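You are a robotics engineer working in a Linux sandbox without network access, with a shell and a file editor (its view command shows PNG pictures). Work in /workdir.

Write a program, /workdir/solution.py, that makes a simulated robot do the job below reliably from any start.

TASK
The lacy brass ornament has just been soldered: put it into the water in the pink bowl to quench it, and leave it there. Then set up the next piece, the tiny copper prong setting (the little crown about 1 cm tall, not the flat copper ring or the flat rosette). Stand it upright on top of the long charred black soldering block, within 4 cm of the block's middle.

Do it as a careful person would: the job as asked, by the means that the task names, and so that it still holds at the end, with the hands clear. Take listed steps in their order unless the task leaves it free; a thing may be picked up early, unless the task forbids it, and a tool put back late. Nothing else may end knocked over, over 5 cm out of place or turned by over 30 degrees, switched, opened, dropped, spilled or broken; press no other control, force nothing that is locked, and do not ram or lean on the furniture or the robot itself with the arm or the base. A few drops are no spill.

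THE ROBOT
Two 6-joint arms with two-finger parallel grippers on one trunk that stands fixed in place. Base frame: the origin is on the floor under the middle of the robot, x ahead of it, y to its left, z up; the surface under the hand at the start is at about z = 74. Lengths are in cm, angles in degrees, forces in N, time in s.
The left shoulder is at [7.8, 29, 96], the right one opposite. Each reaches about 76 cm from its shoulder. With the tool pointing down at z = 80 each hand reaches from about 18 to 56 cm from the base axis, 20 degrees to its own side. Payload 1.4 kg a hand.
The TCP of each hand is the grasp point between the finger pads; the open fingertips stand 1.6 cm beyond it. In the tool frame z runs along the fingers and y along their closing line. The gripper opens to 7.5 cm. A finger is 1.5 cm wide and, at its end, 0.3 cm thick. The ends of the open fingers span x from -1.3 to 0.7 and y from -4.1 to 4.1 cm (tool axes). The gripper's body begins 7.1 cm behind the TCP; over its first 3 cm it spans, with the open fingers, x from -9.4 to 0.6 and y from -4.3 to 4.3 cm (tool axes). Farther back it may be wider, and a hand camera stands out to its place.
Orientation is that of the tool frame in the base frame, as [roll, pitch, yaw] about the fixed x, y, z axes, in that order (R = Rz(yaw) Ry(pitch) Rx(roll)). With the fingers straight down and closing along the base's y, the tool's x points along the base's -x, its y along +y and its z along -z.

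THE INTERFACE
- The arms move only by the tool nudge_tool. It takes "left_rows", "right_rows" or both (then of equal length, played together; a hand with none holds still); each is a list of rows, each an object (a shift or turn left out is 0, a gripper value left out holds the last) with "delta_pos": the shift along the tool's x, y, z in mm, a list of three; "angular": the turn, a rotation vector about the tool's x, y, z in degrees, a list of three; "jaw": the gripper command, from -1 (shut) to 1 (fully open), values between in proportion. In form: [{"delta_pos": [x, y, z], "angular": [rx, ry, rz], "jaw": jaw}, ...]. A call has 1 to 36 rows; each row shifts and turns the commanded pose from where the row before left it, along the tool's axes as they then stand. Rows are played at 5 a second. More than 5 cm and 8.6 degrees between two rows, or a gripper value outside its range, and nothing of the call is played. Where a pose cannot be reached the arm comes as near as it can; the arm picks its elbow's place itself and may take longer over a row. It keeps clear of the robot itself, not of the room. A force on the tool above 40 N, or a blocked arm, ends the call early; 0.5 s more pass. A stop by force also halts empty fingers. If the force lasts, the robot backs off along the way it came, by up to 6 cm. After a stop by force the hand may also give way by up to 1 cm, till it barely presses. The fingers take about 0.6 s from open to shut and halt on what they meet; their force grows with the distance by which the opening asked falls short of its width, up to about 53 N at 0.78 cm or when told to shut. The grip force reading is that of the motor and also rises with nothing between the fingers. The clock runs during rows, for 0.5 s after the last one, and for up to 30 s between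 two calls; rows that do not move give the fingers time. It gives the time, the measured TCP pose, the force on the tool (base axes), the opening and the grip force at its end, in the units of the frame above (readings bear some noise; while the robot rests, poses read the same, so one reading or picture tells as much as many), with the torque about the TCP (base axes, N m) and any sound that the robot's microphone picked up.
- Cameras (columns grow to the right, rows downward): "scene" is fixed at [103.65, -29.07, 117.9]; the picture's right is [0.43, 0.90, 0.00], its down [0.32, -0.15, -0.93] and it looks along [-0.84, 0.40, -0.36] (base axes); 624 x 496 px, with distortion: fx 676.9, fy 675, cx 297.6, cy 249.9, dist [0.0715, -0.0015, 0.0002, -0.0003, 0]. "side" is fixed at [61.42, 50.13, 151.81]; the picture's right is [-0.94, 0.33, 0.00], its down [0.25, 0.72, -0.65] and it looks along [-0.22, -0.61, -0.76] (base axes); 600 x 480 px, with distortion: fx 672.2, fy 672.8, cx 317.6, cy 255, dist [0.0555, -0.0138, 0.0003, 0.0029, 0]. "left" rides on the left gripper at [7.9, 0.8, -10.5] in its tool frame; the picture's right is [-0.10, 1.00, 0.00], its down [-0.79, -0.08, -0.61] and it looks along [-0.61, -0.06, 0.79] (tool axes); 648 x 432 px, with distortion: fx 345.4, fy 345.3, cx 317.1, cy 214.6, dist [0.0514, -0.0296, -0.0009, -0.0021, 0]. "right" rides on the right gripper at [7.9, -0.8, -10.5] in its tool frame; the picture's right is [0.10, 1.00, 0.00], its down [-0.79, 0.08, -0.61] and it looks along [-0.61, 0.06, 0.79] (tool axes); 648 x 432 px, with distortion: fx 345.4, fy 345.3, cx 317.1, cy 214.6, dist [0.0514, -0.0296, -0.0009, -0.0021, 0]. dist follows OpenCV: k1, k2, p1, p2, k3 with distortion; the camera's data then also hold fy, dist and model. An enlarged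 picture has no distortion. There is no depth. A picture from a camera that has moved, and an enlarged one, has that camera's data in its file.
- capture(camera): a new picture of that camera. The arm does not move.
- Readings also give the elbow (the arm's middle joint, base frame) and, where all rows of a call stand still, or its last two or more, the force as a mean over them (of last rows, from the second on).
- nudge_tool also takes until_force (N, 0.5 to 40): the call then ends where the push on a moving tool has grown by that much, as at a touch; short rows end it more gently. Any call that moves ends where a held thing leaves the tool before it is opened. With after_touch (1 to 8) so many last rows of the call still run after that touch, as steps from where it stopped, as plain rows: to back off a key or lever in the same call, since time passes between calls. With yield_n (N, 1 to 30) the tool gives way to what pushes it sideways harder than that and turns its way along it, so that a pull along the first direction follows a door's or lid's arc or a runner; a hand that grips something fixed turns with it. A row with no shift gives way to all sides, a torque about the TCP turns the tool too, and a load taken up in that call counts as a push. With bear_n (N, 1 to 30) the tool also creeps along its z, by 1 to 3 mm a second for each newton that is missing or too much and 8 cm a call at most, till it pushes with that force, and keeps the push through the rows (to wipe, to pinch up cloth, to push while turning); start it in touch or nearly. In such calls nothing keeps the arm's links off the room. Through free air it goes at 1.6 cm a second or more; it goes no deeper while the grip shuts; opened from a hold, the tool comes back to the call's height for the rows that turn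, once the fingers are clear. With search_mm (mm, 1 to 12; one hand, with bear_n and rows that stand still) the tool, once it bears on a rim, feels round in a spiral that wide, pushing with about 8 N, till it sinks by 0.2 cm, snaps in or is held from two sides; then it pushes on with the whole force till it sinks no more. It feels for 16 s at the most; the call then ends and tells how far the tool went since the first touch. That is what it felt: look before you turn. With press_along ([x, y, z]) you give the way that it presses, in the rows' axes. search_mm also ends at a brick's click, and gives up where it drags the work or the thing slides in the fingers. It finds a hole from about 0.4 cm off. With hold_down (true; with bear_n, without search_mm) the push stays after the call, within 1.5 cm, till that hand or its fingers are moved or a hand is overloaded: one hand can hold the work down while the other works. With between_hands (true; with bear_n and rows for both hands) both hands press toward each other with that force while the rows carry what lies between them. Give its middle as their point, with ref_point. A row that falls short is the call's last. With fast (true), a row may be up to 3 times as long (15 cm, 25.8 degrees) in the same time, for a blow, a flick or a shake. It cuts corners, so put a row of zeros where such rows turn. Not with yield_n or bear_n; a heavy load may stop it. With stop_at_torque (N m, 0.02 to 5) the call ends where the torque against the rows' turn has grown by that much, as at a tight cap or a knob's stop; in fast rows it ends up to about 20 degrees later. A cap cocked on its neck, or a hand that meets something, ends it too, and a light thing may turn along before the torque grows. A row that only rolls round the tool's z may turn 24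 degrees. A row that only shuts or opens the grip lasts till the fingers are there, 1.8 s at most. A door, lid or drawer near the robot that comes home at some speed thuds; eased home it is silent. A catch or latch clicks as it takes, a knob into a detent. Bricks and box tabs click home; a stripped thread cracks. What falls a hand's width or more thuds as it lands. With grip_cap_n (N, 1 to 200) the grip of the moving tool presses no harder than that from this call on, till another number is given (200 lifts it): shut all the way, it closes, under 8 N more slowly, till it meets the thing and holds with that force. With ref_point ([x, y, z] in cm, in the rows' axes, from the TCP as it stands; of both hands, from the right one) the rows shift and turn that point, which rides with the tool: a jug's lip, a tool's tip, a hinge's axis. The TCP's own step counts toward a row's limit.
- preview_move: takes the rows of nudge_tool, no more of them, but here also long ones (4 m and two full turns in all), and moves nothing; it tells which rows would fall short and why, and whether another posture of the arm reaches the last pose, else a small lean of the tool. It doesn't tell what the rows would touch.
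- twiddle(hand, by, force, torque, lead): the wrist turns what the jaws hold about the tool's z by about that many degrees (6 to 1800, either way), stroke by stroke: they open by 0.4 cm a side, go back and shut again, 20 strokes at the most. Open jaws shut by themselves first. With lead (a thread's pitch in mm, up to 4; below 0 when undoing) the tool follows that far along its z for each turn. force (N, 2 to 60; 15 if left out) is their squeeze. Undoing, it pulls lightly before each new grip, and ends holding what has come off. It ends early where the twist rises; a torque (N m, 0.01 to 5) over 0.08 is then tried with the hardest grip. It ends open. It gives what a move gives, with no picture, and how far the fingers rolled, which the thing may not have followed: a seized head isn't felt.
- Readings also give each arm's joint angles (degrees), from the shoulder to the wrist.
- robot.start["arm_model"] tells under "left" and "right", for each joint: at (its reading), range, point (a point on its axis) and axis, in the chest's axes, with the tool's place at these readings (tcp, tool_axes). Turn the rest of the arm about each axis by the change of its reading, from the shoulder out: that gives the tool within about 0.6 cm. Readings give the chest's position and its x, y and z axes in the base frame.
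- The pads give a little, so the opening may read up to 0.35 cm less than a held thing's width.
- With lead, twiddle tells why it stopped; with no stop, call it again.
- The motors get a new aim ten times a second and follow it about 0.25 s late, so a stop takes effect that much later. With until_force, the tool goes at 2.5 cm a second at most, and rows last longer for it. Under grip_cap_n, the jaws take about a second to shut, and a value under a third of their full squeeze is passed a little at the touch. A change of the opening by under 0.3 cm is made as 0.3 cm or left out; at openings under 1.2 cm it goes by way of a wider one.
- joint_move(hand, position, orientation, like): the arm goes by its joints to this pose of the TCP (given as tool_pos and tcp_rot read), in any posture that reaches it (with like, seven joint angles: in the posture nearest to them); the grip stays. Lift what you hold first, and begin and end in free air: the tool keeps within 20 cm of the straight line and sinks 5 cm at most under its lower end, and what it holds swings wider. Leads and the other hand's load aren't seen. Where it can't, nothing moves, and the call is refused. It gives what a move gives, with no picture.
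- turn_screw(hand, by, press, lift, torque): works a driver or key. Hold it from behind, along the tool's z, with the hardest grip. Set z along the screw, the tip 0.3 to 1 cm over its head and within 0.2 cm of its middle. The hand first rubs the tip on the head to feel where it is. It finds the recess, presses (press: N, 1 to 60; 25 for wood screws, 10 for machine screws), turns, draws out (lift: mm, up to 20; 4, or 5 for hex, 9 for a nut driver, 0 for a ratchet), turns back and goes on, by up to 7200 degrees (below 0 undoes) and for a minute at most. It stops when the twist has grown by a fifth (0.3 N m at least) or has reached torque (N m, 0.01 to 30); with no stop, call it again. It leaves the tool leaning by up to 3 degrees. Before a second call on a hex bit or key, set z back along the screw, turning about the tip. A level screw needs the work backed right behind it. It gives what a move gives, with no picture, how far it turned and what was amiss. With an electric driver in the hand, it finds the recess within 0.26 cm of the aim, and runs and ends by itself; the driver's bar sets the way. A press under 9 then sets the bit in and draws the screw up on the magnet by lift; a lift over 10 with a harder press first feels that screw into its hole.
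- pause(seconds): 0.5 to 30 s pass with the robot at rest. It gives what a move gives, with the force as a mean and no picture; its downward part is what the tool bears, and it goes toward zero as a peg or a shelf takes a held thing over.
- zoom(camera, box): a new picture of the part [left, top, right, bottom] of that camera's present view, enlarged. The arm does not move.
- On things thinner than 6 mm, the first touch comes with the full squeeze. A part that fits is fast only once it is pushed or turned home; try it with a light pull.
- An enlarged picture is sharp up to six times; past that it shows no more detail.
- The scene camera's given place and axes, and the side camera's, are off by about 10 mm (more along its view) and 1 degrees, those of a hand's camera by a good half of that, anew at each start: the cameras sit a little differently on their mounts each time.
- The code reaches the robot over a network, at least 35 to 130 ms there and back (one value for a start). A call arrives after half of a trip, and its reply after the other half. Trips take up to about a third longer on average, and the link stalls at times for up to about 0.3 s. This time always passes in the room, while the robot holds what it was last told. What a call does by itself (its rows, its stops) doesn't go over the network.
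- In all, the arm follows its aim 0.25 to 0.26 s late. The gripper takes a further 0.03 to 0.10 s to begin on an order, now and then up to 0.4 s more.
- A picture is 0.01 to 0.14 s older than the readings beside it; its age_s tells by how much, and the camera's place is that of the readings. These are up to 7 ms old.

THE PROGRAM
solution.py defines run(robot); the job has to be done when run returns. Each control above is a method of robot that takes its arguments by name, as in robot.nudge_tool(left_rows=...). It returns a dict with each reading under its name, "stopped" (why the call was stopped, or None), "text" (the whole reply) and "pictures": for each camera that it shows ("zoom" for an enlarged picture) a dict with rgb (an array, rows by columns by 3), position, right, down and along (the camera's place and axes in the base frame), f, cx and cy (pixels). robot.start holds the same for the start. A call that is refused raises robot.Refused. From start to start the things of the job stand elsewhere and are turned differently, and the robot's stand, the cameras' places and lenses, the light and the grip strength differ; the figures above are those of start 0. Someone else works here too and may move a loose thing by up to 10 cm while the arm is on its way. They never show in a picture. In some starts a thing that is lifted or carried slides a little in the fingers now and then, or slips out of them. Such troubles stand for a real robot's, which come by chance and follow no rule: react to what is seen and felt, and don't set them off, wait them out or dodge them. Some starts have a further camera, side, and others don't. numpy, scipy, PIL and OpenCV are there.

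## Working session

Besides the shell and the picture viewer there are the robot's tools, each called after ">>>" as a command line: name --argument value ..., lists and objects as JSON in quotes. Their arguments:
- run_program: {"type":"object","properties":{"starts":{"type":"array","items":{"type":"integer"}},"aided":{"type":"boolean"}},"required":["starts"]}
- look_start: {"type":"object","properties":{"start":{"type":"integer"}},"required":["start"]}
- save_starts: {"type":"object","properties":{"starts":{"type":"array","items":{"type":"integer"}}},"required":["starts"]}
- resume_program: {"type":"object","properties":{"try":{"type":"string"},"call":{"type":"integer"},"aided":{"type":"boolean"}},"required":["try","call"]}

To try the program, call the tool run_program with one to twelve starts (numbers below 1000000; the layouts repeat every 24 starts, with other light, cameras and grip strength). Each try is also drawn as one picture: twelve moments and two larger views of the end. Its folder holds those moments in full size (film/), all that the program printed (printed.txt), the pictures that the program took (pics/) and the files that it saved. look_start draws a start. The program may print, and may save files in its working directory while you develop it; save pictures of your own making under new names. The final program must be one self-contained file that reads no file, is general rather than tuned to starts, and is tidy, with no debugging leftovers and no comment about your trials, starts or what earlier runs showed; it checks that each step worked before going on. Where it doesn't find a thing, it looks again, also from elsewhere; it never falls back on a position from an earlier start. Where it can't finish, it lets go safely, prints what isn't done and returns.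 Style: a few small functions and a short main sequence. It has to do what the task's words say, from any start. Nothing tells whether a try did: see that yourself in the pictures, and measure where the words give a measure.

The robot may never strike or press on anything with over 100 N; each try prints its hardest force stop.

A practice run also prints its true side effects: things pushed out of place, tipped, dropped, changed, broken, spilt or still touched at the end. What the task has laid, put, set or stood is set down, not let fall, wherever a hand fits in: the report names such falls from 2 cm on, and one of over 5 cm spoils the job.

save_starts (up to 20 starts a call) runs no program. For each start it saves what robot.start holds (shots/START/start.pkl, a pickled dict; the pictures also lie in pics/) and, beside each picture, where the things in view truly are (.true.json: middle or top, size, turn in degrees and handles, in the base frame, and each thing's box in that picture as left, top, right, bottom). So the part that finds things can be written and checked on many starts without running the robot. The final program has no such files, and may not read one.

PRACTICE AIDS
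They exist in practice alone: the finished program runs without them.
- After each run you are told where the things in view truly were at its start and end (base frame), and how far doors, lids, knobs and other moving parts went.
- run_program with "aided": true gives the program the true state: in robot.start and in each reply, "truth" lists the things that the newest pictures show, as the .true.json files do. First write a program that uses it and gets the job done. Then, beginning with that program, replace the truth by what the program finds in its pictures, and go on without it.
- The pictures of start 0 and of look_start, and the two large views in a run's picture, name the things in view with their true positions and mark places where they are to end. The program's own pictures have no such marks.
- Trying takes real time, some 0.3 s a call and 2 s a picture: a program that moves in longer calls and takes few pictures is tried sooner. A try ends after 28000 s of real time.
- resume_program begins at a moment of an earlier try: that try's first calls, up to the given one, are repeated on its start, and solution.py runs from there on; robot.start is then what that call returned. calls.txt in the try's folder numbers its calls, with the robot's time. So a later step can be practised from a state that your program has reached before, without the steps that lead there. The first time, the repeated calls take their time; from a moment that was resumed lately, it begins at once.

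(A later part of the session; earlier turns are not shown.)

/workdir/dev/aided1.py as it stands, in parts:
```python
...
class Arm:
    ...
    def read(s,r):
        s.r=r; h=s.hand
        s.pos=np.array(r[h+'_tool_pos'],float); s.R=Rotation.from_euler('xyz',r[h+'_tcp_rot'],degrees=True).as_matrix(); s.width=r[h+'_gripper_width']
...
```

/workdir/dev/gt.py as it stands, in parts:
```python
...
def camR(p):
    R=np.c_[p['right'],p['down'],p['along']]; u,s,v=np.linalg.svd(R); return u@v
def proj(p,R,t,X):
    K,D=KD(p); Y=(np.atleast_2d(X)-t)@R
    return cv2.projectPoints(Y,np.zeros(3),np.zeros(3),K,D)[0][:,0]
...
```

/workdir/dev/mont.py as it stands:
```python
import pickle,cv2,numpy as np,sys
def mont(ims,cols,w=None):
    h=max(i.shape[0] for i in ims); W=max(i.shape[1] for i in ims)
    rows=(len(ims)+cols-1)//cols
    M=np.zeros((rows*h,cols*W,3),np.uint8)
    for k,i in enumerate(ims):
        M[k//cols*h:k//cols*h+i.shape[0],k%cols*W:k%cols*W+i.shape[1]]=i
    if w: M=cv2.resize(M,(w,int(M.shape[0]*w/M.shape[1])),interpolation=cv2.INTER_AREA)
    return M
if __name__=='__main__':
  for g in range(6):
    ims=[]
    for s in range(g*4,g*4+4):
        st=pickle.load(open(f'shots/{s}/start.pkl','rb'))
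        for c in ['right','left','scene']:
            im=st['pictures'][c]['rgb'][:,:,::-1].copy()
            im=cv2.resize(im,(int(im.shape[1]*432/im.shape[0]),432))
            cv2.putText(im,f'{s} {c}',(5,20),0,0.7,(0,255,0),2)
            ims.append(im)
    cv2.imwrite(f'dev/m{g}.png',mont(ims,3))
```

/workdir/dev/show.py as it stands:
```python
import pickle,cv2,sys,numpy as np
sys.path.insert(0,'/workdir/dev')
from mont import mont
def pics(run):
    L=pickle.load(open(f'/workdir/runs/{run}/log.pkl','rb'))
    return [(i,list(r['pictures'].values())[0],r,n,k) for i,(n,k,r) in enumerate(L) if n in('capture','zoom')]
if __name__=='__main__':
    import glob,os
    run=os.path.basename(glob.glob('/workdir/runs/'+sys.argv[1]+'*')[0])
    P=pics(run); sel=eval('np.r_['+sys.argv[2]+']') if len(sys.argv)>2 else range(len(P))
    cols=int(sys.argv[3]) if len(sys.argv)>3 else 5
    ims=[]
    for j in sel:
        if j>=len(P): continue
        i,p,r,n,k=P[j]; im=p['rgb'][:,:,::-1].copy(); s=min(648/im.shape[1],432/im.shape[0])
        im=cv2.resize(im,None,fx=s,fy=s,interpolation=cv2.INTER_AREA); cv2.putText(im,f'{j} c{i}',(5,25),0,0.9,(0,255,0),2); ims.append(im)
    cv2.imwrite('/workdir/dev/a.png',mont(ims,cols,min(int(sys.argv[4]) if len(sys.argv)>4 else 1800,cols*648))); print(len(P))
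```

```bash
cd /workdir; for s in 2 7 10 14 15 23; do echo "== $s"; grep -E "^(jaw|bowl|crown|touch)" runs/006_start$s/out.txt | tr '\n' ';'; echo; grep -B1 -A1 "^jaw 0" runs/006_start$s/out.txt | grep truth | cut -c9-; done; echo; sed -n '/^lift *r/,/^park *r/p' runs/006_start15/out.txt | cut -c1-120;  sed -n '/^crown/,/^jaw 0/p' runs/006_start7/out.txt | cut -c1-120
```

```text
== 2
bowl tilt 26 yaw 90.0;jaw 0 -> 5.91 14.1;jaw 7.41 -> 7.36 0.0;jaw 3.2 -> 3.22 0.0;crown tilt 20 -12.357661713432488;touch z err -0.1819122219225875;jaw 0 -> 0.0 5.0;touch z err 0.8380877780774085;jaw 3 -> 2.99 0.0;
 brass filigree ornament [[45.4, -4.1, 78.2], -90.0, 0]
 brass filigree ornament [[45.3, -3.7, 78.2], -98.0, 0]
 copper prong setting [[55.7, 16.9, 74.4], -148.0, 0]
== 7
bowl tilt 0 yaw 90.0;jaw 0 -> 4.63 13.2;jaw 6.13 -> 6.13 0.1;jaw 3.2 -> 3.16 0.0;crown tilt 8 -20.885856132062457;touch z err 1.1977364698214785;jaw 0 -> 0.0 19.8;touch z err 0.37773646982147113;jaw 3 -> 3.0 0.1;
 brass filigree ornament [[35.4, -9.1, 78.2], -90.0, 0]
 brass filigree ornament [[35.9, -9.1, 78.2], -90.0, 0]
 copper prong setting [[49.3, 4.1, 74.4], 86.0, 0]
== 10
bowl tilt 4 yaw 90.0;jaw 0 -> 5.93 13.1;jaw 1.5 -> 1.48 0.0;jaw 3.2 -> 3.15 0.0;crown tilt 20 -5.902552604187338;touch z err 0.8480877780774136;jaw 0 -> 0.0 21.2;touch z err 0.01808777807740114;jaw 3 -> 3.0 0.1;
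 brass filigree ornament [[35.4, -4.0, 78.2], -90.0, 0]
 brass filigree ornament [[35.3, -4.1, 78.2], -96.0, 0]
 copper prong setting [[60.5, 20.7, 74.4], -21.0, 0]
== 14
bowl tilt 16 yaw 91.0;jaw 0 -> 4.76 15.0;jaw 6.26 -> 6.24 0.0;jaw 3.2 -> 3.22 0.0;crown tilt 18 -1.703640494532081;touch z err 1.0165061750527542;jaw 0 -> 0.0 27.9;touch z err 0.39650617505274965;jaw 3 -> 2.99 0.0;
 brass filigree ornament [[40.3, -3.2, 78.2], 87.0, 0]
 copper prong setting [[59.2, 19.8, 74.4], 76.0, 0]
== 15
bowl tilt 10 yaw 89.99999999999999;jaw 0 -> 4.78 13.0;jaw 1.5 -> 1.5 0.1;jaw 3.2 -> 3.22 0.0;crown tilt 16 0.8342732704791604;touch z err -0.30314618466469767;jaw 0 -> 1.07 24.7;touch z err -0.27314618466471074;jaw 3 -> 2.98 0.1;
 brass filigree ornament [[35.4, 0.9, 78.2], -90.0, 0]
 brass filigree ornament [[35.1, 0.9, 78.2], -88.0, 0]
 copper prong setting [[59.3, 21.6, 74.5], -179.0, 0]
== 23
bowl tilt 0 yaw 15.0;jaw 0 -> 4.75 13.6;jaw 6.25 -> 6.26 0.0;jaw 3.2 -> 3.17 0.1;crown tilt 28 -18.96005669395034;touch z err 0.8933895388685471;jaw 0 -> 1.08 27.2;touch z err 0.7033895388685352;jaw 3 -> 2.95 0.1;
 brass filigree ornament [[35.4, -9.1, 78.2], 15.0, 0]
 brass filigree ornament [[35.6, -9.4, 78.2], 16.0, 0]
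 copper prong setting [[57.7, 2.3, 74.5], -109.0, 1]

lift     r pos [34.74 -0.15 83.69] lag [-0.3  -0.41 -0.83] F [-0.4, -0.1, -2.4] w 4.88 0.1
   truth brass filigree ornament [[34.8, 1.0, 79.9], -91.0, 31]
   truth pink quench bowl [[49.0, -3.0, 76.8], -90.0, 0]
STOPPED stopped in row 1 (right hand): the held thing left the tool; the commanded pose is now the measured one
carry    r pos [35.07  0.02 84.11] lag [-13.53   3.27  -0.41] F [-2.7, -2.9, -0.8] w 1.82 0.1
   truth brass filigree ornament [[34.6, 1.7, 78.2], -91.0, 0]
   truth pink quench bowl [[49.0, -3.0, 76.8], -90.0, 0]
in       r pos [48.79 -3.13 78.03] lag [0.19 0.12 0.49] F [-9.4, -4.8, 1.3] w 0.0 44.8
lower    r pos [48.83 -3.14 77.82] lag [0.33 0.17 0.68] F [0.6, 0.9, 1.5] w 0.0 44.6
lower    r pos [48.67 -3.22 77.38] lag [0.28 0.15 0.64] F [1.2, 0.9, 0.7] w 0.0 44.3
lower    r pos [48.66 -3.24 77.09] lag [0.31 0.15 0.75] F [-2.7, -0.9, 1.0] w 0.0 44.7
lower    r pos [48.69 -3.23 76.71] lag [0.37 0.16 0.77] F [-1.9, -0.7, 1.8] w 0.0 45.2
lower    r pos [48.61 -3.29 76.36] lag [0.34 0.11 0.82] F [-0.1, -0.2, 1.7] w 0.0 44.1
lower    r pos [48.65 -3.2  76.03] lag [0.38 0.18 0.89] F [-2.8, -1.3, 2.2] w 0.0 44.5
lower    r pos [48.68 -3.24 75.98] lag [0.44 0.17 1.24] F [-0.8, 0.0, 3.0] w 0.0 44.3
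   truth brass filigree ornament [[34.6, 1.7, 78.2], -91.0, 0]
jaw 1.5 -> 1.5 0.1
   truth brass filigree ornament [[34.6, 1.7, 78.2], -91.0, 0]
out      r pos [49.39 -3.04 86.75] lag [0.35 0.11 0.77] F [0.3, 0.7, 2.4] w 1.5 0.1
   truth brass filigree ornament [[34.6, 1.7, 78.2], -91.0, 0]
back     r pos [ 42.25 -11.68  94.77] lag [ 0.25  0.32 -0.23] F [5.3, 1.8, 1.2] w 1.5 0.1
   truth brass filigree ornament [[34.6, 1.7, 78.2], -91.0, 0]
   truth pink quench bowl [[48.8, -2.9, 76.8], -90.0, 0]
park     r pos [ 28.39 -33.9   98.85] lag [ 0.39  0.1  -0.15] F [3.6, 2.2, 0.0] w 1.5 0.0
crown tilt 8 -20.885856132062457
hover    l pos [49.93  4.35 84.35] lag [0.65 0.24 0.74] F [-11.3, 7.9, -0.5] w 3.16 0.1
   truth copper prong setting [[49.3, 4.1, 74.4], 86.0, 0]
hover    l pos [49.45  4.49 79.49] lag [ 0.17  0.38 -0.12] F [5.9, -3.8, 0.7] w 3.16 0.1
   truth copper prong setting [[49.3, 4.1, 74.4], 86.0, 0]
hover    l pos [49.83  4.22 77.79] lag [0.55 0.11 0.68] F [4.1, -1.8, 1.9] w 3.16 0.0
   truth copper prong setting [[49.3, 4.1, 74.4], 86.0, 0]
lower    l pos [49.14  4.38 76.71] lag [ 0.14  0.33 -0.  ] F [13.5, -7.6, 0.4] w 3.15 0.1
lower    l pos [49.31  4.19 76.81] lag [0.24 0.27 0.5 ] F [-1.3, 1.4, 1.2] w 3.16 0.0
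   truth copper prong setting [[49.3, 4.1, 74.4], 85.0, 0]
touch z err 1.1977364698214785
jaw 0 -> 0.0 19.8
```

```bash
cd /workdir; python3 - <<'E'
import sys; sys.path.insert(0,'dev')
from show import *
ims=[]
for s in (2,7,10,14,15,23):
    P=pics(f'006_start{s}')
    for j in (11,13,28,30):
        im=P[j][1]['rgb'][:,:,::-1].copy(); im=cv2.resize(im,(int(im.shape[1]*432/im.shape[0]),432))
        if j<20: im=cv2.resize(im[60:330,120:525],(648,432))
        cv2.putText(im,f'{s} {j}',(5,25),0,0.9,(0,255,0),2); ims.append(im)
cv2.imwrite('dev/a.png',mont(ims,4,1400))
E
```

```text
(no output)
```

View /workdir/dev/a.png

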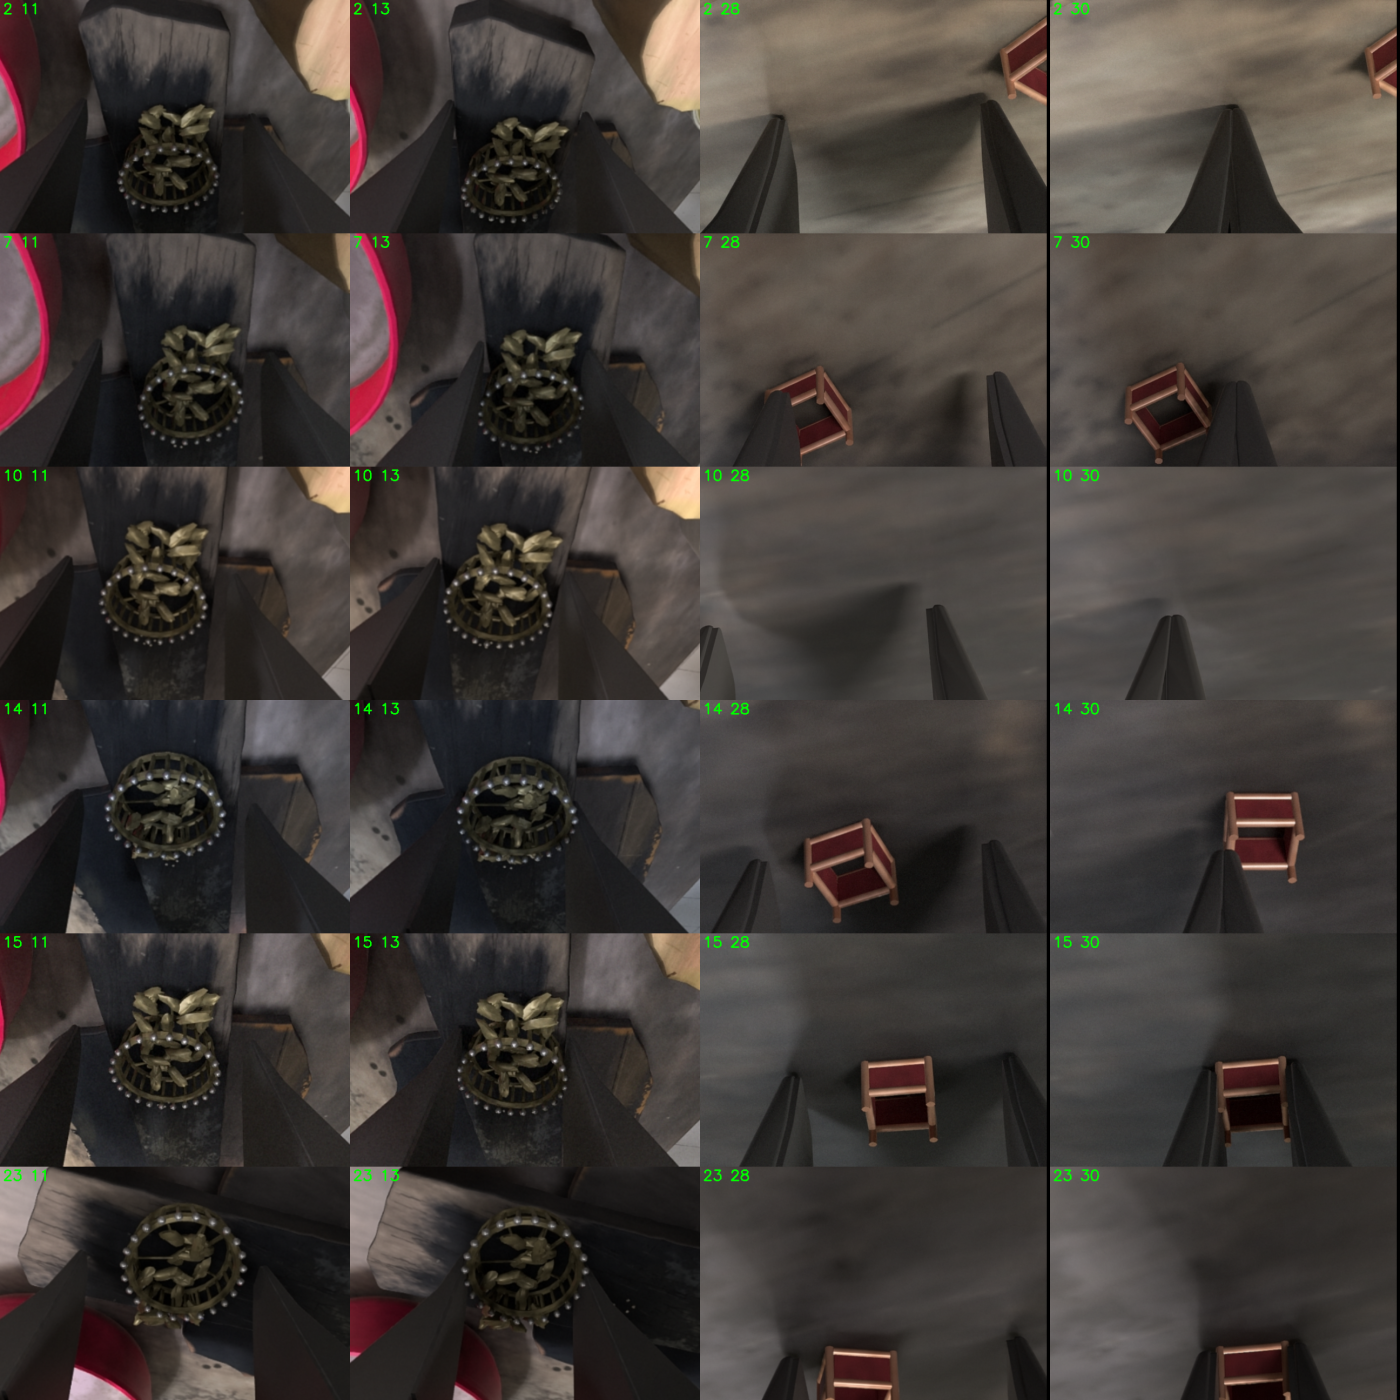

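```bash
cd /workdir; cat > dev/errfit.py <<'E'
import sys; sys.path.insert(0,'dev')
from gt import *
from show import pics
def obs(run,hand):
    O=[]
    for j,(i,p,r,n,k) in enumerate(pics(run)):
        if n!='capture' or k['camera']!=hand: continue
        H,W=p['rgb'].shape[:2]
        for t in r['truth']:
            if 'box' in t and 'size' in t and max(t['size'])<2:
                b=np.array(t['box'],float)
                if b[0]>1 and b[1]>1 and b[2]<W-2 and b[3]<H-2: O.append((j,p,np.array(t['centre']),(b[:2]+b[2:])/2,t['name']))
    return O
for run in ['005_start0']+[f'006_start{s}' for s in (2,7,10,14,15,23)]:
    for h in ('left','right'):
        O=obs(run,h)
        def res(x):
            return np.array([proj(p,camR(p)@Ro.from_rotvec(x[:3]).as_matrix(),p['position']+camR(p)@x[3:],X)[0]-u for j,p,X,u,n in O]).ravel()
        r0=res(np.zeros(6)).reshape(-1,2)
        s=least_squares(res,np.zeros(6),loss='soft_l1'); r=s.fun.reshape(-1,2)
        js=np.array([o[0] for o in O])
        print(run,h,len(O),'raw',np.median(np.hypot(*r0.T)).round(1),'rot',np.degrees(s.x[:3]),'pos',s.x[3:],'res by pic',[int(np.median(np.hypot(*r[js==j].T)).round()) for j in np.unique(js)])
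E
python3 dev/errfit.py
```

```text
005_start0 left 0 raw nan rot [0. 0. 0.] pos [0. 0. 0.] res by pic []
005_start0 right 0 raw nan rot [0. 0. 0.] pos [0. 0. 0.] res by pic []
006_start2 left 0 raw nan rot [0. 0. 0.] pos [0. 0. 0.] res by pic []
006_start2 right 0 raw nan rot [0. 0. 0.] pos [0. 0. 0.] res by pic []
006_start7 left 0 raw nan rot [0. 0. 0.] pos [0. 0. 0.] res by pic []
006_start7 right 0 raw nan rot [0. 0. 0.] pos [0. 0. 0.] res by pic []
006_start10 left 0 raw nan rot [0. 0. 0.] pos [0. 0. 0.] res by pic []
006_start10 right 0 raw nan rot [0. 0. 0.] pos [0. 0. 0.] res by pic []
006_start14 left 0 raw nan rot [0. 0. 0.] pos [0. 0. 0.] res by pic []
006_start14 right 0 raw nan rot [0. 0. 0.] pos [0. 0. 0.] res by pic []
006_start15 left 0 raw nan rot [0. 0. 0.] pos [0. 0. 0.] res by pic []
006_start15 right 0 raw nan rot [0. 0. 0.] pos [0. 0. 0.] res by pic []
006_start23 left 0 raw nan rot [0. 0. 0.] pos [0. 0. 0.] res by pic []
006_start23 right 0 raw nan rot [0. 0. 0.] pos [0. 0. 0.] res by pic []
numpy/_core/fromnumeric.py:3860: RuntimeWarning: Mean of empty slice.
  return _methods._mean(a, axis=axis, dtype=dtype,
numpy/_core/_methods.py:144: RuntimeWarning: invalid value encountered in scalar divide
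  ret = ret.dtype.type(ret / rcount)
```

```bash
cd /workdir; python3 - <<'E'
import sys; sys.path.insert(0,'dev')
from show import *
P=pics('006_start7')
print(P[0][2]['truth'][:3], P[0][2].keys(), P[0][1].keys())
L=pickle.load(open('runs/006_start7/log.pkl','rb'))
print([ (n,'truth' in r) for n,k,r in L[:8]])
L=pickle.load(open('runs/006_start15/log.pkl','rb'))
for n,k,r in L:
    if r['stopped']: print(r['text'][:300]); print({a:b for a,b in r.items() if a not in ('truth','text','pictures')})
E
```

```text
[{'name': 'brass filigree ornament', 'centre': [35.4, -9.1, 78.2], 'size': [6.4, 4.9, 1.8], 'yaw': -90.0, 'tilt': 0, 'foot_top_z': [77.3, 79.1]}, {'name': 'pink quench bowl', 'centre': [49.0, -13.0, 76.8], 'size': [15.8, 15.4, 5.6], 'yaw': -90.0, 'tilt': 0, 'foot_top_z': [74.0, 79.6]}, {'name': 'copper prong setting', 'centre': [49.3, 4.1, 74.4], 'size': [1.1, 1.1, 0.9], 'yaw': 86.0, 'tilt': 0, 'foot_top_z': [74.0, 74.9]}] dict_keys(['stopped', 'text', 'taken', 'truth', 'pictures']) dict_keys(['position', 'right', 'down', 'along', 'f', 'cx', 'cy', 'fy', 'dist', 'model', 'age_s', 'rgb'])
[('start', True), ('nudge_tool', True), ('capture', True), ('nudge_tool', True), ('capture', True), ('nudge_tool', True), ('nudge_tool', True), ('capture', True)]
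clock: 30.8
left_tool_pos: [28.24, 30.19, 99.13]
left_tcp_rot: [179.2, 0.2, -179.7]
left_ft_force: [0.1, 0.5, 0.0]
left_wrist_torque: [-0.01, -0.02, 0.04]
left_gripper_width: 7.5
left_finger_force: 0.0
left_joint angles: [0.0, -1.4, 0.0, 103.4, 77.8, 90.8, 0.3]
left_elbow: [7.29, 29.98, 122.4]
right
{'stopped': 'stopped in row 1 (right hand): the held thing left the tool; the commanded pose is now the measured one', 'clock': 30.8, 'left_tool_pos': [28.24, 30.19, 99.13], 'left_tcp_rot': [179.2, 0.2, -179.7], 'left_ft_force': [0.1, 0.5, 0.0], 'left_wrist_torque': [-0.01, -0.02, 0.04], 'left_gripper_width': 7.5, 'left_finger_force': 0.0, 'left_joint angles': [0.0, -1.4, 0.0, 103.4, 77.8, 90.8, 0.3], 'left_elbow': [7.29, 29.98, 122.4], 'right_tool_pos': [35.07, 0.02, 84.11], 'right_tcp_rot': [179.1, 9.6, -91.4], 'right_ft_force': [-2.7, -2.9, -0.8], 'right_wrist_torque': [-0.01, -0.01, -0.02], 'right_gripper_width': 1.82, 'right_finger_force': 0.1, 'right_joint angles': [47.1, 38.3, 0.0, 84.3, 50.8, 83.0, -41.2], 'right_elbow': [18.49, -16.61, 116.7], "right joints allow a turn about the tool's z of": [160.0, -70.0], 'chest position': [-0.01, -0.02, 96.0], 'chest axes': [[1.0, 0.0, 0.0], [0.0, 1.0, 0.0], [0.0, 0.0, 1.0]], 'stopped in row 1 (right hand)': 'the held thing left the tool; the commanded pose is now the measured one'}
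```

```bash
cd /workdir; python3 - <<'E'
import sys; sys.path.insert(0,'dev')
from show import *
ims=[]
for run in ['005_start0']+[f'006_start{s}' for s in (2,7,10,14,15,23)]:
    P=pics(run)
    for js in ((0,1,2,3),(4,5,6,7)):
        S=np.array([P[j][1]['rgb'] for j in js]).astype('f')
        mx=S.max(0)[:,:,::-1]; rg=(S.max(0)-S.min(0)).max(2)
        a=np.vstack([mx[130:260,180:460],np.dstack([rg*3]*3)[130:260,180:460]])
        ims.append(np.clip(a*1.3,0,255).astype('u1'))
cv2.imwrite('dev/a.png',mont(ims[0::2]+ims[1::2],7))
E
```

```text
(no output)
```

View /workdir/dev/a.png

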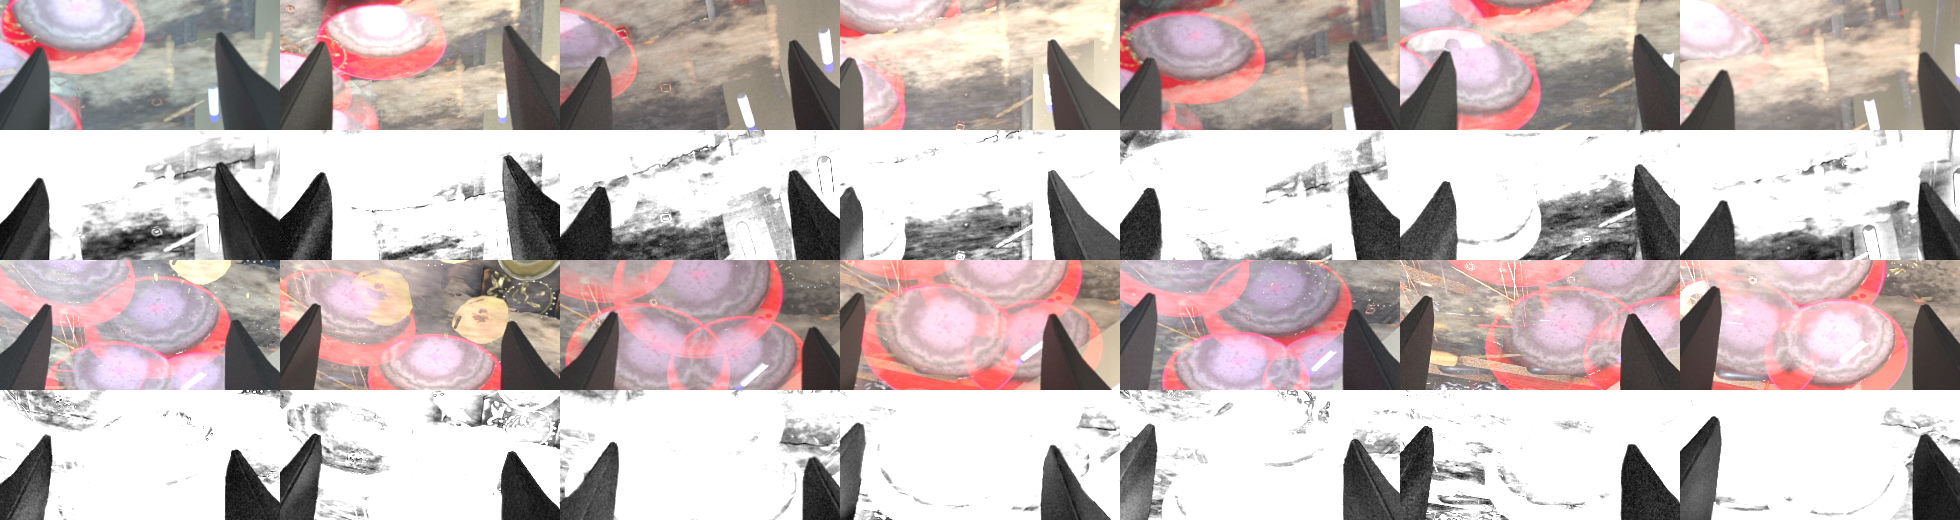

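```bash
cd /workdir; cat > dev/v1.py <<'E'
import sys; sys.path.insert(0,'/workdir/dev')
import numpy as np, cv2, pickle, itertools
from scipy.spatial.transform import Rotation
from scipy.optimize import least_squares
from mont import mont
np.set_printoptions(precision=2,suppress=True,linewidth=200)
TABLE=74.
def rot(v): return Rotation.from_rotvec(v).as_matrix()
class View:
    def __init__(s,pic,t,R):
        s.rgb=pic['rgb']; s.K=np.array([[pic['f'],0,pic['cx']],[0,pic.get('fy',pic['f']),pic['cy']],[0,0,1.]]); s.D=np.array(pic.get('dist',np.zeros(5)),float); s.t,s.R=t,R
    def project(s,X):
        Y=(np.asarray(X,float)-s.t)@s.R; z=np.maximum(Y[...,2],1e-3); x=np.clip(Y[...,0]/z,-1.5,1.5); y=np.clip(Y[...,1]/z,-1.5,1.5)
        k1,k2,p1,p2,k3=s.D; r=x*x+y*y; g=1+r*(k1+r*(k2+r*k3))
        return np.stack([s.K[0,0]*(x*g+2*p1*x*y+p2*(r+2*x*x))+s.K[0,2], s.K[1,1]*(y*g+2*p2*x*y+p1*(r+2*y*y))+s.K[1,2]],-1)
    def rays(s,uv):
        n=cv2.undistortPoints(np.asarray(uv,float).reshape(-1,1,2),s.K,s.D)[:,0]
        return np.c_[n,np.ones(len(n))]
    def hit(s,uv,z):
        d=s.rays(uv)@s.R.T; return s.t+d*((z-s.t[2])/d[:,2:])
    def top(s,img,G): 
        u=s.project(G).astype('f'); return cv2.remap(img,u[...,0],u[...,1],cv2.INTER_LINEAR)
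def grid(c,half,scale,z):
    a=np.arange(-half,half,1/scale); X,Y=np.meshgrid(a+c[0],a+c[1],indexing='ij'); return np.dstack([X,Y,np.full_like(X,z)])
def frames(run):
    L=pickle.load(open(f'/workdir/runs/{run}/log.pkl','rb')); out=[]; last=L[0][2]
    for i,(n,k,r) in enumerate(L):
        if 'left_tool_pos' in r: last=r
        if n in('capture','zoom'):
            h=k['camera']; p=list(r['pictures'].values())[0]
            out.append(dict(i=i,hand=h,pic=p,zoom=n=='zoom',pos=np.array(last[h+'_tool_pos']),R=Rotation.from_euler('xyz',last[h+'_tcp_rot'],degrees=True).as_matrix(),w=last[h+'_gripper_width'],truth={t['name']:t for t in r.get('truth',[])}))
    return out
def mount(f):
    p=f['pic']; return f['R'].T@(p['position']-f['pos']), Rotation.from_matrix(f['R'].T@np.c_[p['right'],p['down'],p['along']]).as_matrix()
def finger(side,w):
    P=np.array([[.6,0,1.6],[.6,.3,1.6],[-.8,0,1.6],[-.8,.3,1.6],[.7,0,-1],[.7,.85,-1],[-3.3,0,-1],[-3.3,.85,-1]]); P[:,1]=side*(P[:,1]+w/2); return P
def find_tips(pics,eye,M,w,dbg=None):
    bright=np.log(np.max([p['rgb'] for p in pics],axis=(0,3))+10.).astype('f'); v=View(pics[0],eye,M); tips=[]
    S=3; bright=cv2.resize(bright,None,fx=S,fy=S,interpolation=cv2.INTER_CUBIC)
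    for side in (-1,1):
        P=finger(side,w); u=v.project(P)*S+1; tip=u[:2].mean(0)
        m=np.zeros((41*S,61*S),'u1'); o=np.array([30,10])*S
        cv2.fillConvexPoly(m,cv2.convexHull(np.int32((u-tip+o)*16)),255,cv2.LINE_AA,4); m=m/np.float32(255)
        k=cv2.GaussianBlur(m,(0,0),2.*S)-cv2.GaussianBlur(m,(0,0),.6*S); k-=k.mean()
        sc=cv2.filter2D(bright,-1,k/np.abs(k).sum(),anchor=tuple(map(int,o)))
        x,y=np.int32(tip)-55*S; win=sc[y:y+110*S,x:x+110*S]; _,mx,_,loc=cv2.minMaxLoc(win); tips.append(((np.array(loc)+[x,y])-1)/S)
        if dbg is not None:
            uu=u-tip+np.array(loc)+[x,y]; im=np.uint8(np.clip(np.exp(bright)*1.5,0,255)); im=cv2.cvtColor(im,cv2.COLOR_GRAY2BGR); cv2.polylines(im,[cv2.convexHull(np.int32(uu))],True,(0,0,255)); a,b=np.int32(np.array(loc)+[x,y]); dbg.append(im[b-20:b+130,a-70:a+70]); 
    X=np.array([finger(s,w)[:2].mean(0) for s in(-1,1)])
    s=least_squares(lambda x:np.r_[(View(pics[0],eye+x[:3],M@rot(x[3:])).project(X)-tips).ravel(),x[:3]/.5,x[3:]/.01],np.zeros(6))
    return eye+s.x[:3],M@rot(s.x[3:]),s
RUNS=['005_start0']+[f'006_start{s}' for s in (2,7,10,14,15,23)]
if __name__=='__main__':
    dbg=[]
    for run in RUNS:
        F=frames(run)
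        for js in ((0,1,2,3),(4,5,6,7)):
            eye,M=mount(F[js[0]]); e,M2,s=find_tips([F[j]['pic'] for j in js],eye,M,7.5,dbg); print(run,F[js[0]]['hand'],s.x[:3],np.degrees(s.x[3:]),s.fun[:4])
    cv2.imwrite('/workdir/dev/a.png',mont(dbg,12))
E
python3 dev/v1.py
```

```text
005_start0 left [ 0.32  0.3  -0.79] [-0.08  0.17 -0.79] [-0.21  0.81  0.25 -0.75]
005_start0 right [ 0.42 -0.18  0.03] [ 0.1  -0.09  0.51] [-0.04 -0.5   0.02  0.46]
006_start2 left [-0.21 -0.18  0.31] [-0.19  0.36 -3.49] [ 0.16  3.09 -0.2  -3.01]
006_start2 right [0.21 0.09 0.31] [ 0.12  0.06 -0.28] [ 0.03  0.22 -0.01 -0.29]
006_start7 left [0.1  0.05 0.07] [ 0.03  0.05 -0.3 ] [ 0.02  0.26 -0.02 -0.28]
006_start7 right [ 0.19 -0.6   0.78] [ 0.17 -0.27  0.63] [ 0.12 -0.6  -0.22  0.51]
006_start10 left [-0.24  0.83  0.61] [ 0.03  0.38 -0.55] [ 0.24  0.48 -0.11 -0.5 ]
006_start10 right [-0.92  0.14  2.69] [ 0.75  0.53 -9.62] [-1.2   6.74  1.26 -7.21]
006_start14 left [-0.25  0.22  0.72] [ 0.04  0.15 -0.49] [ 0.24  0.4  -0.2  -0.43]
006_start14 right [-0.41  0.21  0.53] [-0.02  0.06 -0.11] [ 0.18  0.12 -0.16 -0.12]
006_start15 left [ 0.11 -0.11 -0.11] [ 0.03 -0.08  0.33] [-0.08 -0.3   0.06  0.29]
006_start15 right [-0.38  0.24  0.66] [ 0.01  0.09 -0.25] [ 0.19  0.22 -0.17 -0.24]
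006_start23 left [ 0.18 -0.21  0.78] [ 0.19 -0.09  0.2 ] [ 0.12 -0.24 -0.15  0.14]
006_start23 right [-0.81  0.01  0.69] [-0.11 -0.06  0.13] [ 0.25 -0.07 -0.27  0.11]
```

View /workdir/dev/a.png

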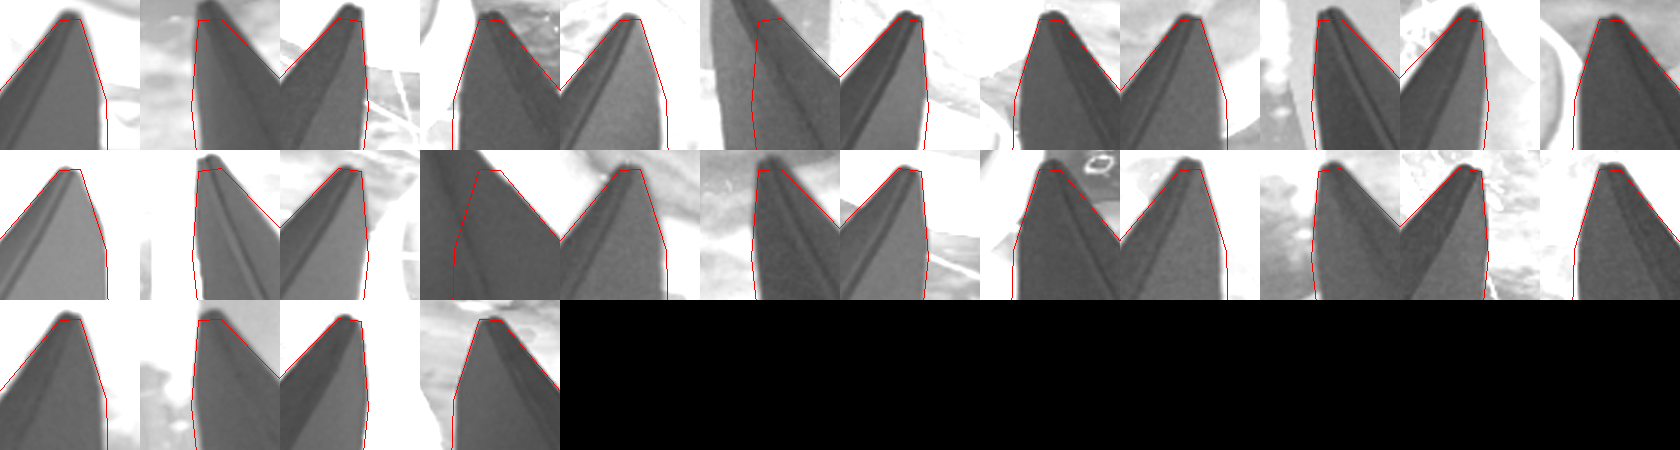

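```bash
cd /workdir; cat > dev/t2.py <<'E'
from v1 import *
for run,js in (('006_start23',(4,5,6,7)),('006_start2',(4,5,6,7)),('006_start14',(4,5,6,7)),('006_start15',(0,1,2,3))):
    F=frames(run); pics=[F[j]['pic'] for j in js]; eye,M=mount(F[js[0]]); e,M2,s=find_tips(pics,eye,M,7.5); v=View(pics[0],e,M2)
    B=np.max([p['rgb'] for p in pics],axis=(0,3)).astype('f')
    for side in (-1,1):
        # inner face plane
        X,Z=np.meshgrid(np.arange(-7,2,.02),np.arange(-5,3,.02)); G=np.dstack([X,np.full_like(X,side*3.75),Z]); I=cv2.GaussianBlur(v.top(B,G),(0,0),2)
        Y,Z2=np.meshgrid(np.arange(3,7.5,.02),np.arange(-5,3,.02)); G=np.dstack([np.full_like(Y,.7),side*Y,Z2]); J=cv2.GaussianBlur(v.top(B,G),(0,0),2)
        o=[];o2=[]
        for z in (1.6,1.4,1,0.5,0,-1,-2,-3,-4):
            r=int((z+5)/.02); g=-np.gradient(np.log(I[r])); o.append(X[0,np.argmax(g)]); g=np.gradient(np.log(J[r])); o2.append(Y[0,np.argmax(g)]-3.75)
        print(run,side,'inner x',np.array(o),'outer y',np.array(o2))
E
cd dev; python3 t2.py
```

```text
006_start23 -1 inner x [-3.6  -0.5  -0.82 -1.3  -1.7  -2.24 -2.86 -3.42 -5.4 ] outer y [3.55 0.27 0.33 0.43 0.51 0.69 1.05 1.47 1.89]
006_start23 1 inner x [ 0.96  1.08  1.32 -1.36 -1.76 -2.42 -3.14 -3.86 -4.56] outer y [0.29 0.27 0.33 0.41 0.49 0.69 1.07 1.49 1.91]
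006_start2 -1 inner x [-0.64 -0.5   0.78  0.78  0.8   0.9  -2.82 -3.44  1.26] outer y [0.27 0.31 0.39 0.45 0.55 0.75 1.17 1.57 1.99]
006_start2 1 inner x [ 1.78 -1.18 -1.04  1.82 -1.68 -2.38 -3.08 -3.74 -4.4 ] outer y [0.27 0.31 0.39 0.47 0.57 0.77 1.17 1.59 2.03]
006_start14 -1 inner x [-3.32 -6.18 -5.7   0.76 -4.8  -2.54 -3.02 -3.66  1.16] outer y [0.29 0.27 0.35 0.43 0.53 0.71 1.07 1.47 1.89]
006_start14 1 inner x [-0.3  -0.62 -0.92 -1.36 -1.74 -2.28 -3.   -3.66 -4.32] outer y [0.57 0.33 0.39 0.47 0.57 0.75 1.15 1.57 1.99]
006_start15 -1 inner x [ 1.86 -0.5  -0.8  -1.62 -1.7  -2.3  -2.98 -3.68 -4.34] outer y [0.29 0.31 0.39 0.47 0.57 0.77 1.17 1.61 2.01]
006_start15 1 inner x [-1.44 -1.24 -0.94 -3.58 -1.82 -2.38 -3.04 -3.56 -3.82] outer y [0.27 0.29 0.37 0.47 0.57 0.75 1.13 1.55 1.97]
```

```bash
cd /workdir/dev; python3 - <<'E'
s=open('v1.py').read()
a=s.index('def finger('); b=s.index('RUNS=')
s=s[:a]+'''PROFILE=np.array([[1.6,-.3,.25],[1.0,-.85,.34],[0,-1.7,.53],[-1,-2.35,.73],[-4,-4.4,1.95],[-5.5,-10,2.7],[-6.5,-10,2.7]])
def finger(side,w,n=7):
    return np.array([[x,side*(w/2+y),z] for z,back,thick in PROFILE[:n] for x in (.7,back) for y in (0,thick)])
def edges(img,blur,soft):
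    img=cv2.GaussianBlur(img.astype('f'),(0,0),blur); g=np.dstack(np.gradient(img)); return g/(np.linalg.norm(g,axis=2,keepdims=True)+soft)
def find_tips(pics,eye,M,w,dbg=None):
    S=3; bright=cv2.resize(np.log(np.max([p['rgb'] for p in pics],axis=(0,3))+10.).astype('f'),None,fx=S,fy=S,interpolation=cv2.INTER_CUBIC)
    E=edges(bright,2,0.02); x=np.zeros(6)
    for it in range(2):
        v=View(pics[0],eye+x[:3],M@rot(x[3:])); tips=[];X=[];scs=[]
        for side in (-1,1):
            P=finger(side,w,4); u=v.project(P)*S+1; tip=u[:2].mean(0); X.append(P[:2].mean(0))
            m=np.zeros((40*S,80*S),'u1'); o=np.array([40,6])*S
            cv2.fillConvexPoly(m,cv2.convexHull(np.int32((u-tip+o)*16)),1,cv2.LINE_8,4)
            k=-np.dstack(np.gradient(cv2.GaussianBlur(m.astype('f'),(0,0),1.5))); k*=np.linspace(2,0.3,len(k),dtype='f')[:,None,None]
            x0,y0=np.int32(tip-o)-60*S
            sc=cv2.matchTemplate(E[y0:y0+160*S,x0:x0+200*S],k/np.linalg.norm(k,axis=2).sum(),cv2.TM_CCORR); _,mx,_,loc=cv2.minMaxLoc(sc); at=np.array(loc)+[x0,y0]+o; tips.append((at-1)/S); scs.append(mx)
            if dbg is not None and it:
                uu=u-tip+at; im=np.uint8(np.clip(np.exp(bright)*1.5,0,255)); im=cv2.cvtColor(im,cv2.COLOR_GRAY2BGR); cv2.polylines(im,[cv2.convexHull(np.int32(uu))],True,(0,0,255)); a,b=at; dbg.append(im[b-20:b+100,a-70:a+70])
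        s=least_squares(lambda x:np.r_[(View(pics[0],eye+x[:3],M@rot(x[3:])).project(X)-tips).ravel()/.5,x[:3]/.5,x[3:]/.01],np.zeros(6)); x=s.x
    s.sc=np.array(scs)
    return eye+s.x[:3],M@rot(s.x[3:]),s
'''+s[b:].replace('s.fun[:4])','s.fun[:4],s.sc)')
open('v1.py','w').write(s)
E
python3 v1.py
```

```text
005_start0 left [ 0.28  0.32 -0.93] [-0.07  0.08 -0.02] [-0.15  0.04  0.17 -0.01] [0.83 0.79]
005_start0 right [ 0.39 -0.18 -0.05] [ 0.09 -0.06  0.19] [-0.04 -0.1   0.03  0.08] [0.85 0.8 ]
006_start2 left [-0.01  0.12 -0.77] [-0.13  0.03 -0.03] [-0.1   0.04  0.11 -0.  ] [0.84 0.75]
006_start2 right [0.18 0.09 0.33] [ 0.12  0.06 -0.27] [ 0.02  0.11 -0.01 -0.14] [0.85 0.86]
006_start7 left [0.08 0.06 0.07] [0.04 0.02 0.02] [ 0.   -0.01  0.    0.  ] [0.82 0.83]
006_start7 right [ 0.17 -0.59  0.79] [ 0.18 -0.25  0.35] [ 0.06 -0.18 -0.1   0.14] [0.83 0.83]
006_start10 left [-0.27  0.84  0.58] [0.06 0.29 0.26] [ 0.1  -0.12 -0.03  0.1 ] [0.82 0.83]
006_start10 right [0.02 0.75 0.01] [ 0.05  0.4  -1.19] [-0.03  0.54  0.09 -0.56] [0.8  0.85]
006_start14 left [-0.29  0.22  0.75] [ 0.04  0.12 -0.18] [ 0.12  0.06 -0.1  -0.08] [0.78 0.79]
006_start14 right [-0.42  0.22  0.56] [-0.04  0.01  0.36] [ 0.11 -0.14 -0.1   0.15] [0.84 0.78]
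006_start15 left [ 0.09 -0.12 -0.13] [ 0.01 -0.07  0.17] [-0.03 -0.08  0.02  0.08] [0.84 0.83]
006_start15 right [-0.38  0.24  0.71] [ 0.01  0.07 -0.06] [ 0.11  0.03 -0.1  -0.04] [0.84 0.87]
006_start23 left [ 0.15 -0.21  0.81] [ 0.19 -0.09  0.33] [ 0.06 -0.18 -0.07  0.13] [0.84 0.8 ]
006_start23 right [-0.8   0.02  0.77] [-0.09 -0.06  0.1 ] [ 0.13 -0.03 -0.14  0.04] [0.85 0.83]
```

View /workdir/dev/a.png

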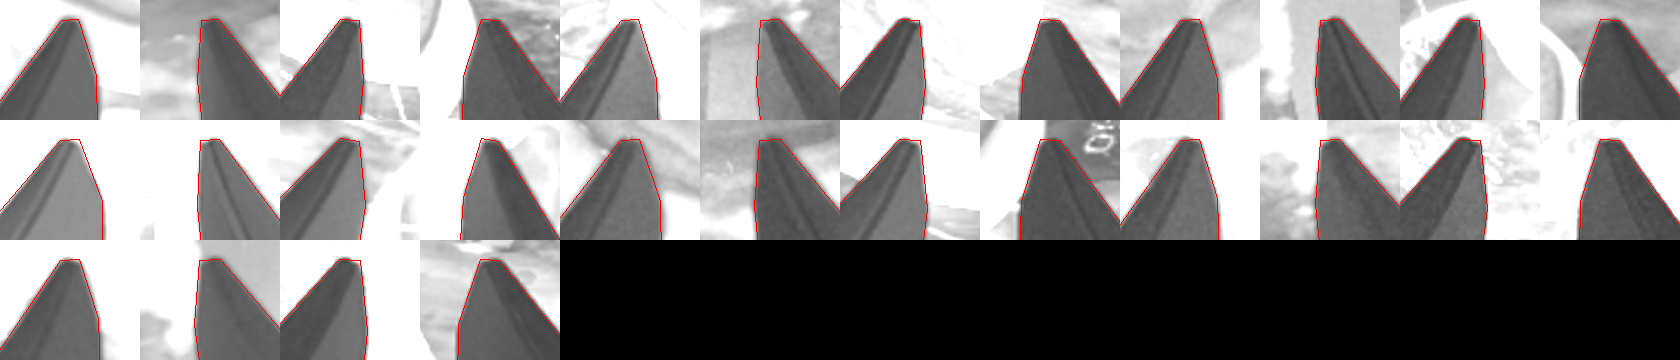

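```bash
cd /workdir/dev; cat > v2.py <<'E'
from v1 import *
import time
def hand_mask(pic,eye,M,w):
    v=View(pic,eye,M); m=np.zeros(pic['rgb'].shape[:2],'u1')
    body=np.array([[x,y,z] for x in (.9,-9.4) for y in (-6.6,6.6) for z in (-6.3,-8)])
    for P in (finger(-1,w,4),finger(1,w,4),finger(-1,w)[12:],finger(1,w)[12:],body):
        cv2.fillConvexPoly(m,cv2.convexHull(np.int32(v.project(P))),1)
    k=int(pic['f']/50)|1
    return cv2.dilate(m,np.ones((k,k),'u1'))
class Cal: pass
def view(f,c,x=np.zeros(6)):
    R=f['R']@rot(x[:3]); v=View(f['pic'],f['pos']+x[3:]+R@c.eye,R@c.M); v.free=1-hand_mask(f['pic'],c.eye,c.M,f['w']); return v
sift=cv2.SIFT_create(contrastThreshold=0.01)
def features(v):
    G=grid([50,0],32,12,TABLE); g=np.log(cv2.cvtColor(v.rgb,cv2.COLOR_RGB2GRAY)+10.).astype('f'); T=v.top(g,G); ok=cv2.erode(v.top(v.free,G),np.ones((9,9),'u1'))
    T=np.uint8(np.clip(128+150*(T-cv2.GaussianBlur(T,(0,0),15)),0,255))
    kp,d=sift.detectAndCompute(T,ok); ij=np.array([k.pt[::-1] for k in kp]); X=np.c_[G[0,0,:2]+ij/12,np.full(len(ij),TABLE)]
    return X,d
def matches(V):
    Fs=[features(v) for v in V]; out=[]
    for a,b in itertools.combinations(range(len(V)),2):
        m=[p for p,q in cv2.BFMatcher().knnMatch(Fs[a][1],Fs[b][1],k=2) if p.distance<0.8*q.distance]
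        A=Fs[a][0][[p.queryIdx for p in m]]; B=Fs[b][0][[p.trainIdx for p in m]]; ok=np.linalg.norm(A-B,axis=1)<4; A,B=A[ok],B[ok]
        if len(A)<12: continue
        H,inl=cv2.findHomography(A[:,:2].copy(),B[:,:2].copy(),cv2.RANSAC,0.1); inl=inl[:,0]>0
        out.append((a,b,V[a].rays(V[a].project(A[inl])),V[b].rays(V[b].project(B[inl]))))
    return out
def solve(Fr,c,Ms,own=(0.005,0.15)):
    n=len(Fr)
    def poses(x):
        o=[]
        for k,f in enumerate(Fr):
            y=x[:6]+x[6+6*k:12+6*k]; R=f['R']@rot(y[:3]); o.append((f['pos']+y[3:]+R@c.eye,R@c.M))
        return o
    def res(x):
        P=poses(x); r=[]
        for a,b,ra,rb in Ms:
            d=ra@P[a][1].T; X=P[a][0]+d*((TABLE-P[a][0][2])/d[:,2:]); Y=(X-P[b][0])@P[b][1]; e=(Y[:,:2]/Y[:,2:]-rb[:,:2]).ravel()*345/0.7
            r.append(e/(1+e*e)**.25)
        return np.r_[np.concatenate(r),x[:3]/.05,x[3:6]/.6,(x[6:].reshape(-1,6)/np.repeat(own,3)).ravel()]
    s=least_squares(res,np.zeros(6+6*n)); return s.x[:6],s.x[6:].reshape(-1,6),s
def calib(F,js):
    c=Cal(); eye,M=mount(F[js[0]]); c.eye,c.M,_=find_tips([F[j]['pic'] for j in js],eye,M,7.5)
    Fr=[F[j] for j in js]; Ms=matches([view(f,c) for f in Fr]); c.x,c.own,s=solve(Fr,c,Ms); c.n=[len(m[2]) for m in Ms]; c.rms=np.median(abs(s.fun)); return c
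if __name__=='__main__':
    C={}
    for run in RUNS:
        F=frames(run)
        for js in ((0,1,2,3),(4,5,6,7)):
            t=time.time(); c=calib(F,js); C[run,F[js[0]]['hand']]=vars(c)
            print(run,F[js[0]]['hand'][0],'rot',np.degrees(c.x[:3]),'pos',c.x[3:],'own',np.degrees(c.own[:,:3]).std(0),c.own[:,3:].std(0),c.n,round(c.rms,2),round(time.time()-t,1))
    pickle.dump(C,open('cal.pkl','wb'))
E
python3 v2.py
```

```text
005_start0 l rot [-2.38 -8.64  1.47] pos [-0.   -0.   -2.25] own [0.51 0.43 0.21] [0.18 0.3  0.32] [245, 93, 191, 229, 203, 342] 0.47 1.3
005_start0 r rot [ 0.51 -6.39 -4.6 ] pos [ 0.   -0.   -1.94] own [0.57 0.36 0.16] [0.17 0.28 0.4 ] [269, 122, 133, 177, 177, 346] 0.41 2.0
006_start2 l rot [ -2.78 -11.83   2.61] pos [ 0.   -0.   -3.48] own [0.69 0.48 0.3 ] [0.25 0.38 0.48] [246, 92, 111, 136, 132, 254] 0.39 2.0
006_start2 r rot [ 6.73  4.3  -2.24] pos [-0.   -0.   -0.89] own [0.81 0.82 0.75] [0.06 0.17 0.41] [311, 151, 158, 190, 181, 361] 0.38 2.4
006_start7 l rot [-4.3  -5.07  8.43] pos [ 0.    0.   -0.56] own [0.34 0.71 0.46] [0.12 0.27 0.25] [135, 47, 120, 168, 158, 304] 0.5 1.9
006_start7 r rot [ 0.72  0.31 -2.67] pos [-0.  -0.  -0.9] own [0.85 0.54 0.37] [0.08 0.29 0.34] [178, 92, 133, 169, 157, 225] 0.51 1.7
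006_start10 l rot [-1.41 -1.89  0.08] pos [ 0.   -0.   -0.06] own [0.06 0.24 0.12] [0.05 0.03 0.06] [368, 181, 248, 360, 418, 430] 0.19 1.3
006_start10 r rot [-0.05 -1.64 -2.18] pos [-0.    0.   -0.01] own [0.1  0.12 0.1 ] [0.05 0.05 0.03] [393, 199, 225, 239, 241, 297] 0.22 1.4
006_start14 l rot [-2.55 -8.04  7.71] pos [ 0.    0.   -2.05] own [0.35 0.44 0.44] [0.14 0.2  0.22] [153, 72, 91, 110, 79, 171] 0.57 1.8
006_start14 r rot [-1.05 -5.68  1.07] pos [-0.   -0.   -0.78] own [0.2  0.49 0.06] [0.15 0.18 0.4 ] [380, 178, 142, 223, 151, 278] 0.52 2.1
006_start15 l rot [ 1.14 -3.12 -1.21] pos [-0.   -0.   -0.06] own [0.38 0.2  0.17] [0.1  0.08 0.16] [249, 85, 157, 120, 208, 213] 0.27 1.9
006_start15 r rot [ 0.72 -3.05 -0.04] pos [-0.   -0.   -0.19] own [0.18 0.19 0.17] [0.06 0.07 0.11] [314, 133, 201, 172, 216, 271] 0.27 3.0
006_start23 l rot [-0.81 -5.28  4.84] pos [-0.   -0.   -0.56] own [0.57 0.43 0.54] [0.11 0.36 0.26] [146, 70, 172, 216, 174, 309] 0.5 1.3
006_start23 r rot [ 0.1  -1.28 -4.72] pos [-0.    0.   -1.57] own [0.88 0.35 0.35] [0.1  0.41 0.32] [300, 142, 224, 347, 296, 379] 0.45 1.8
```

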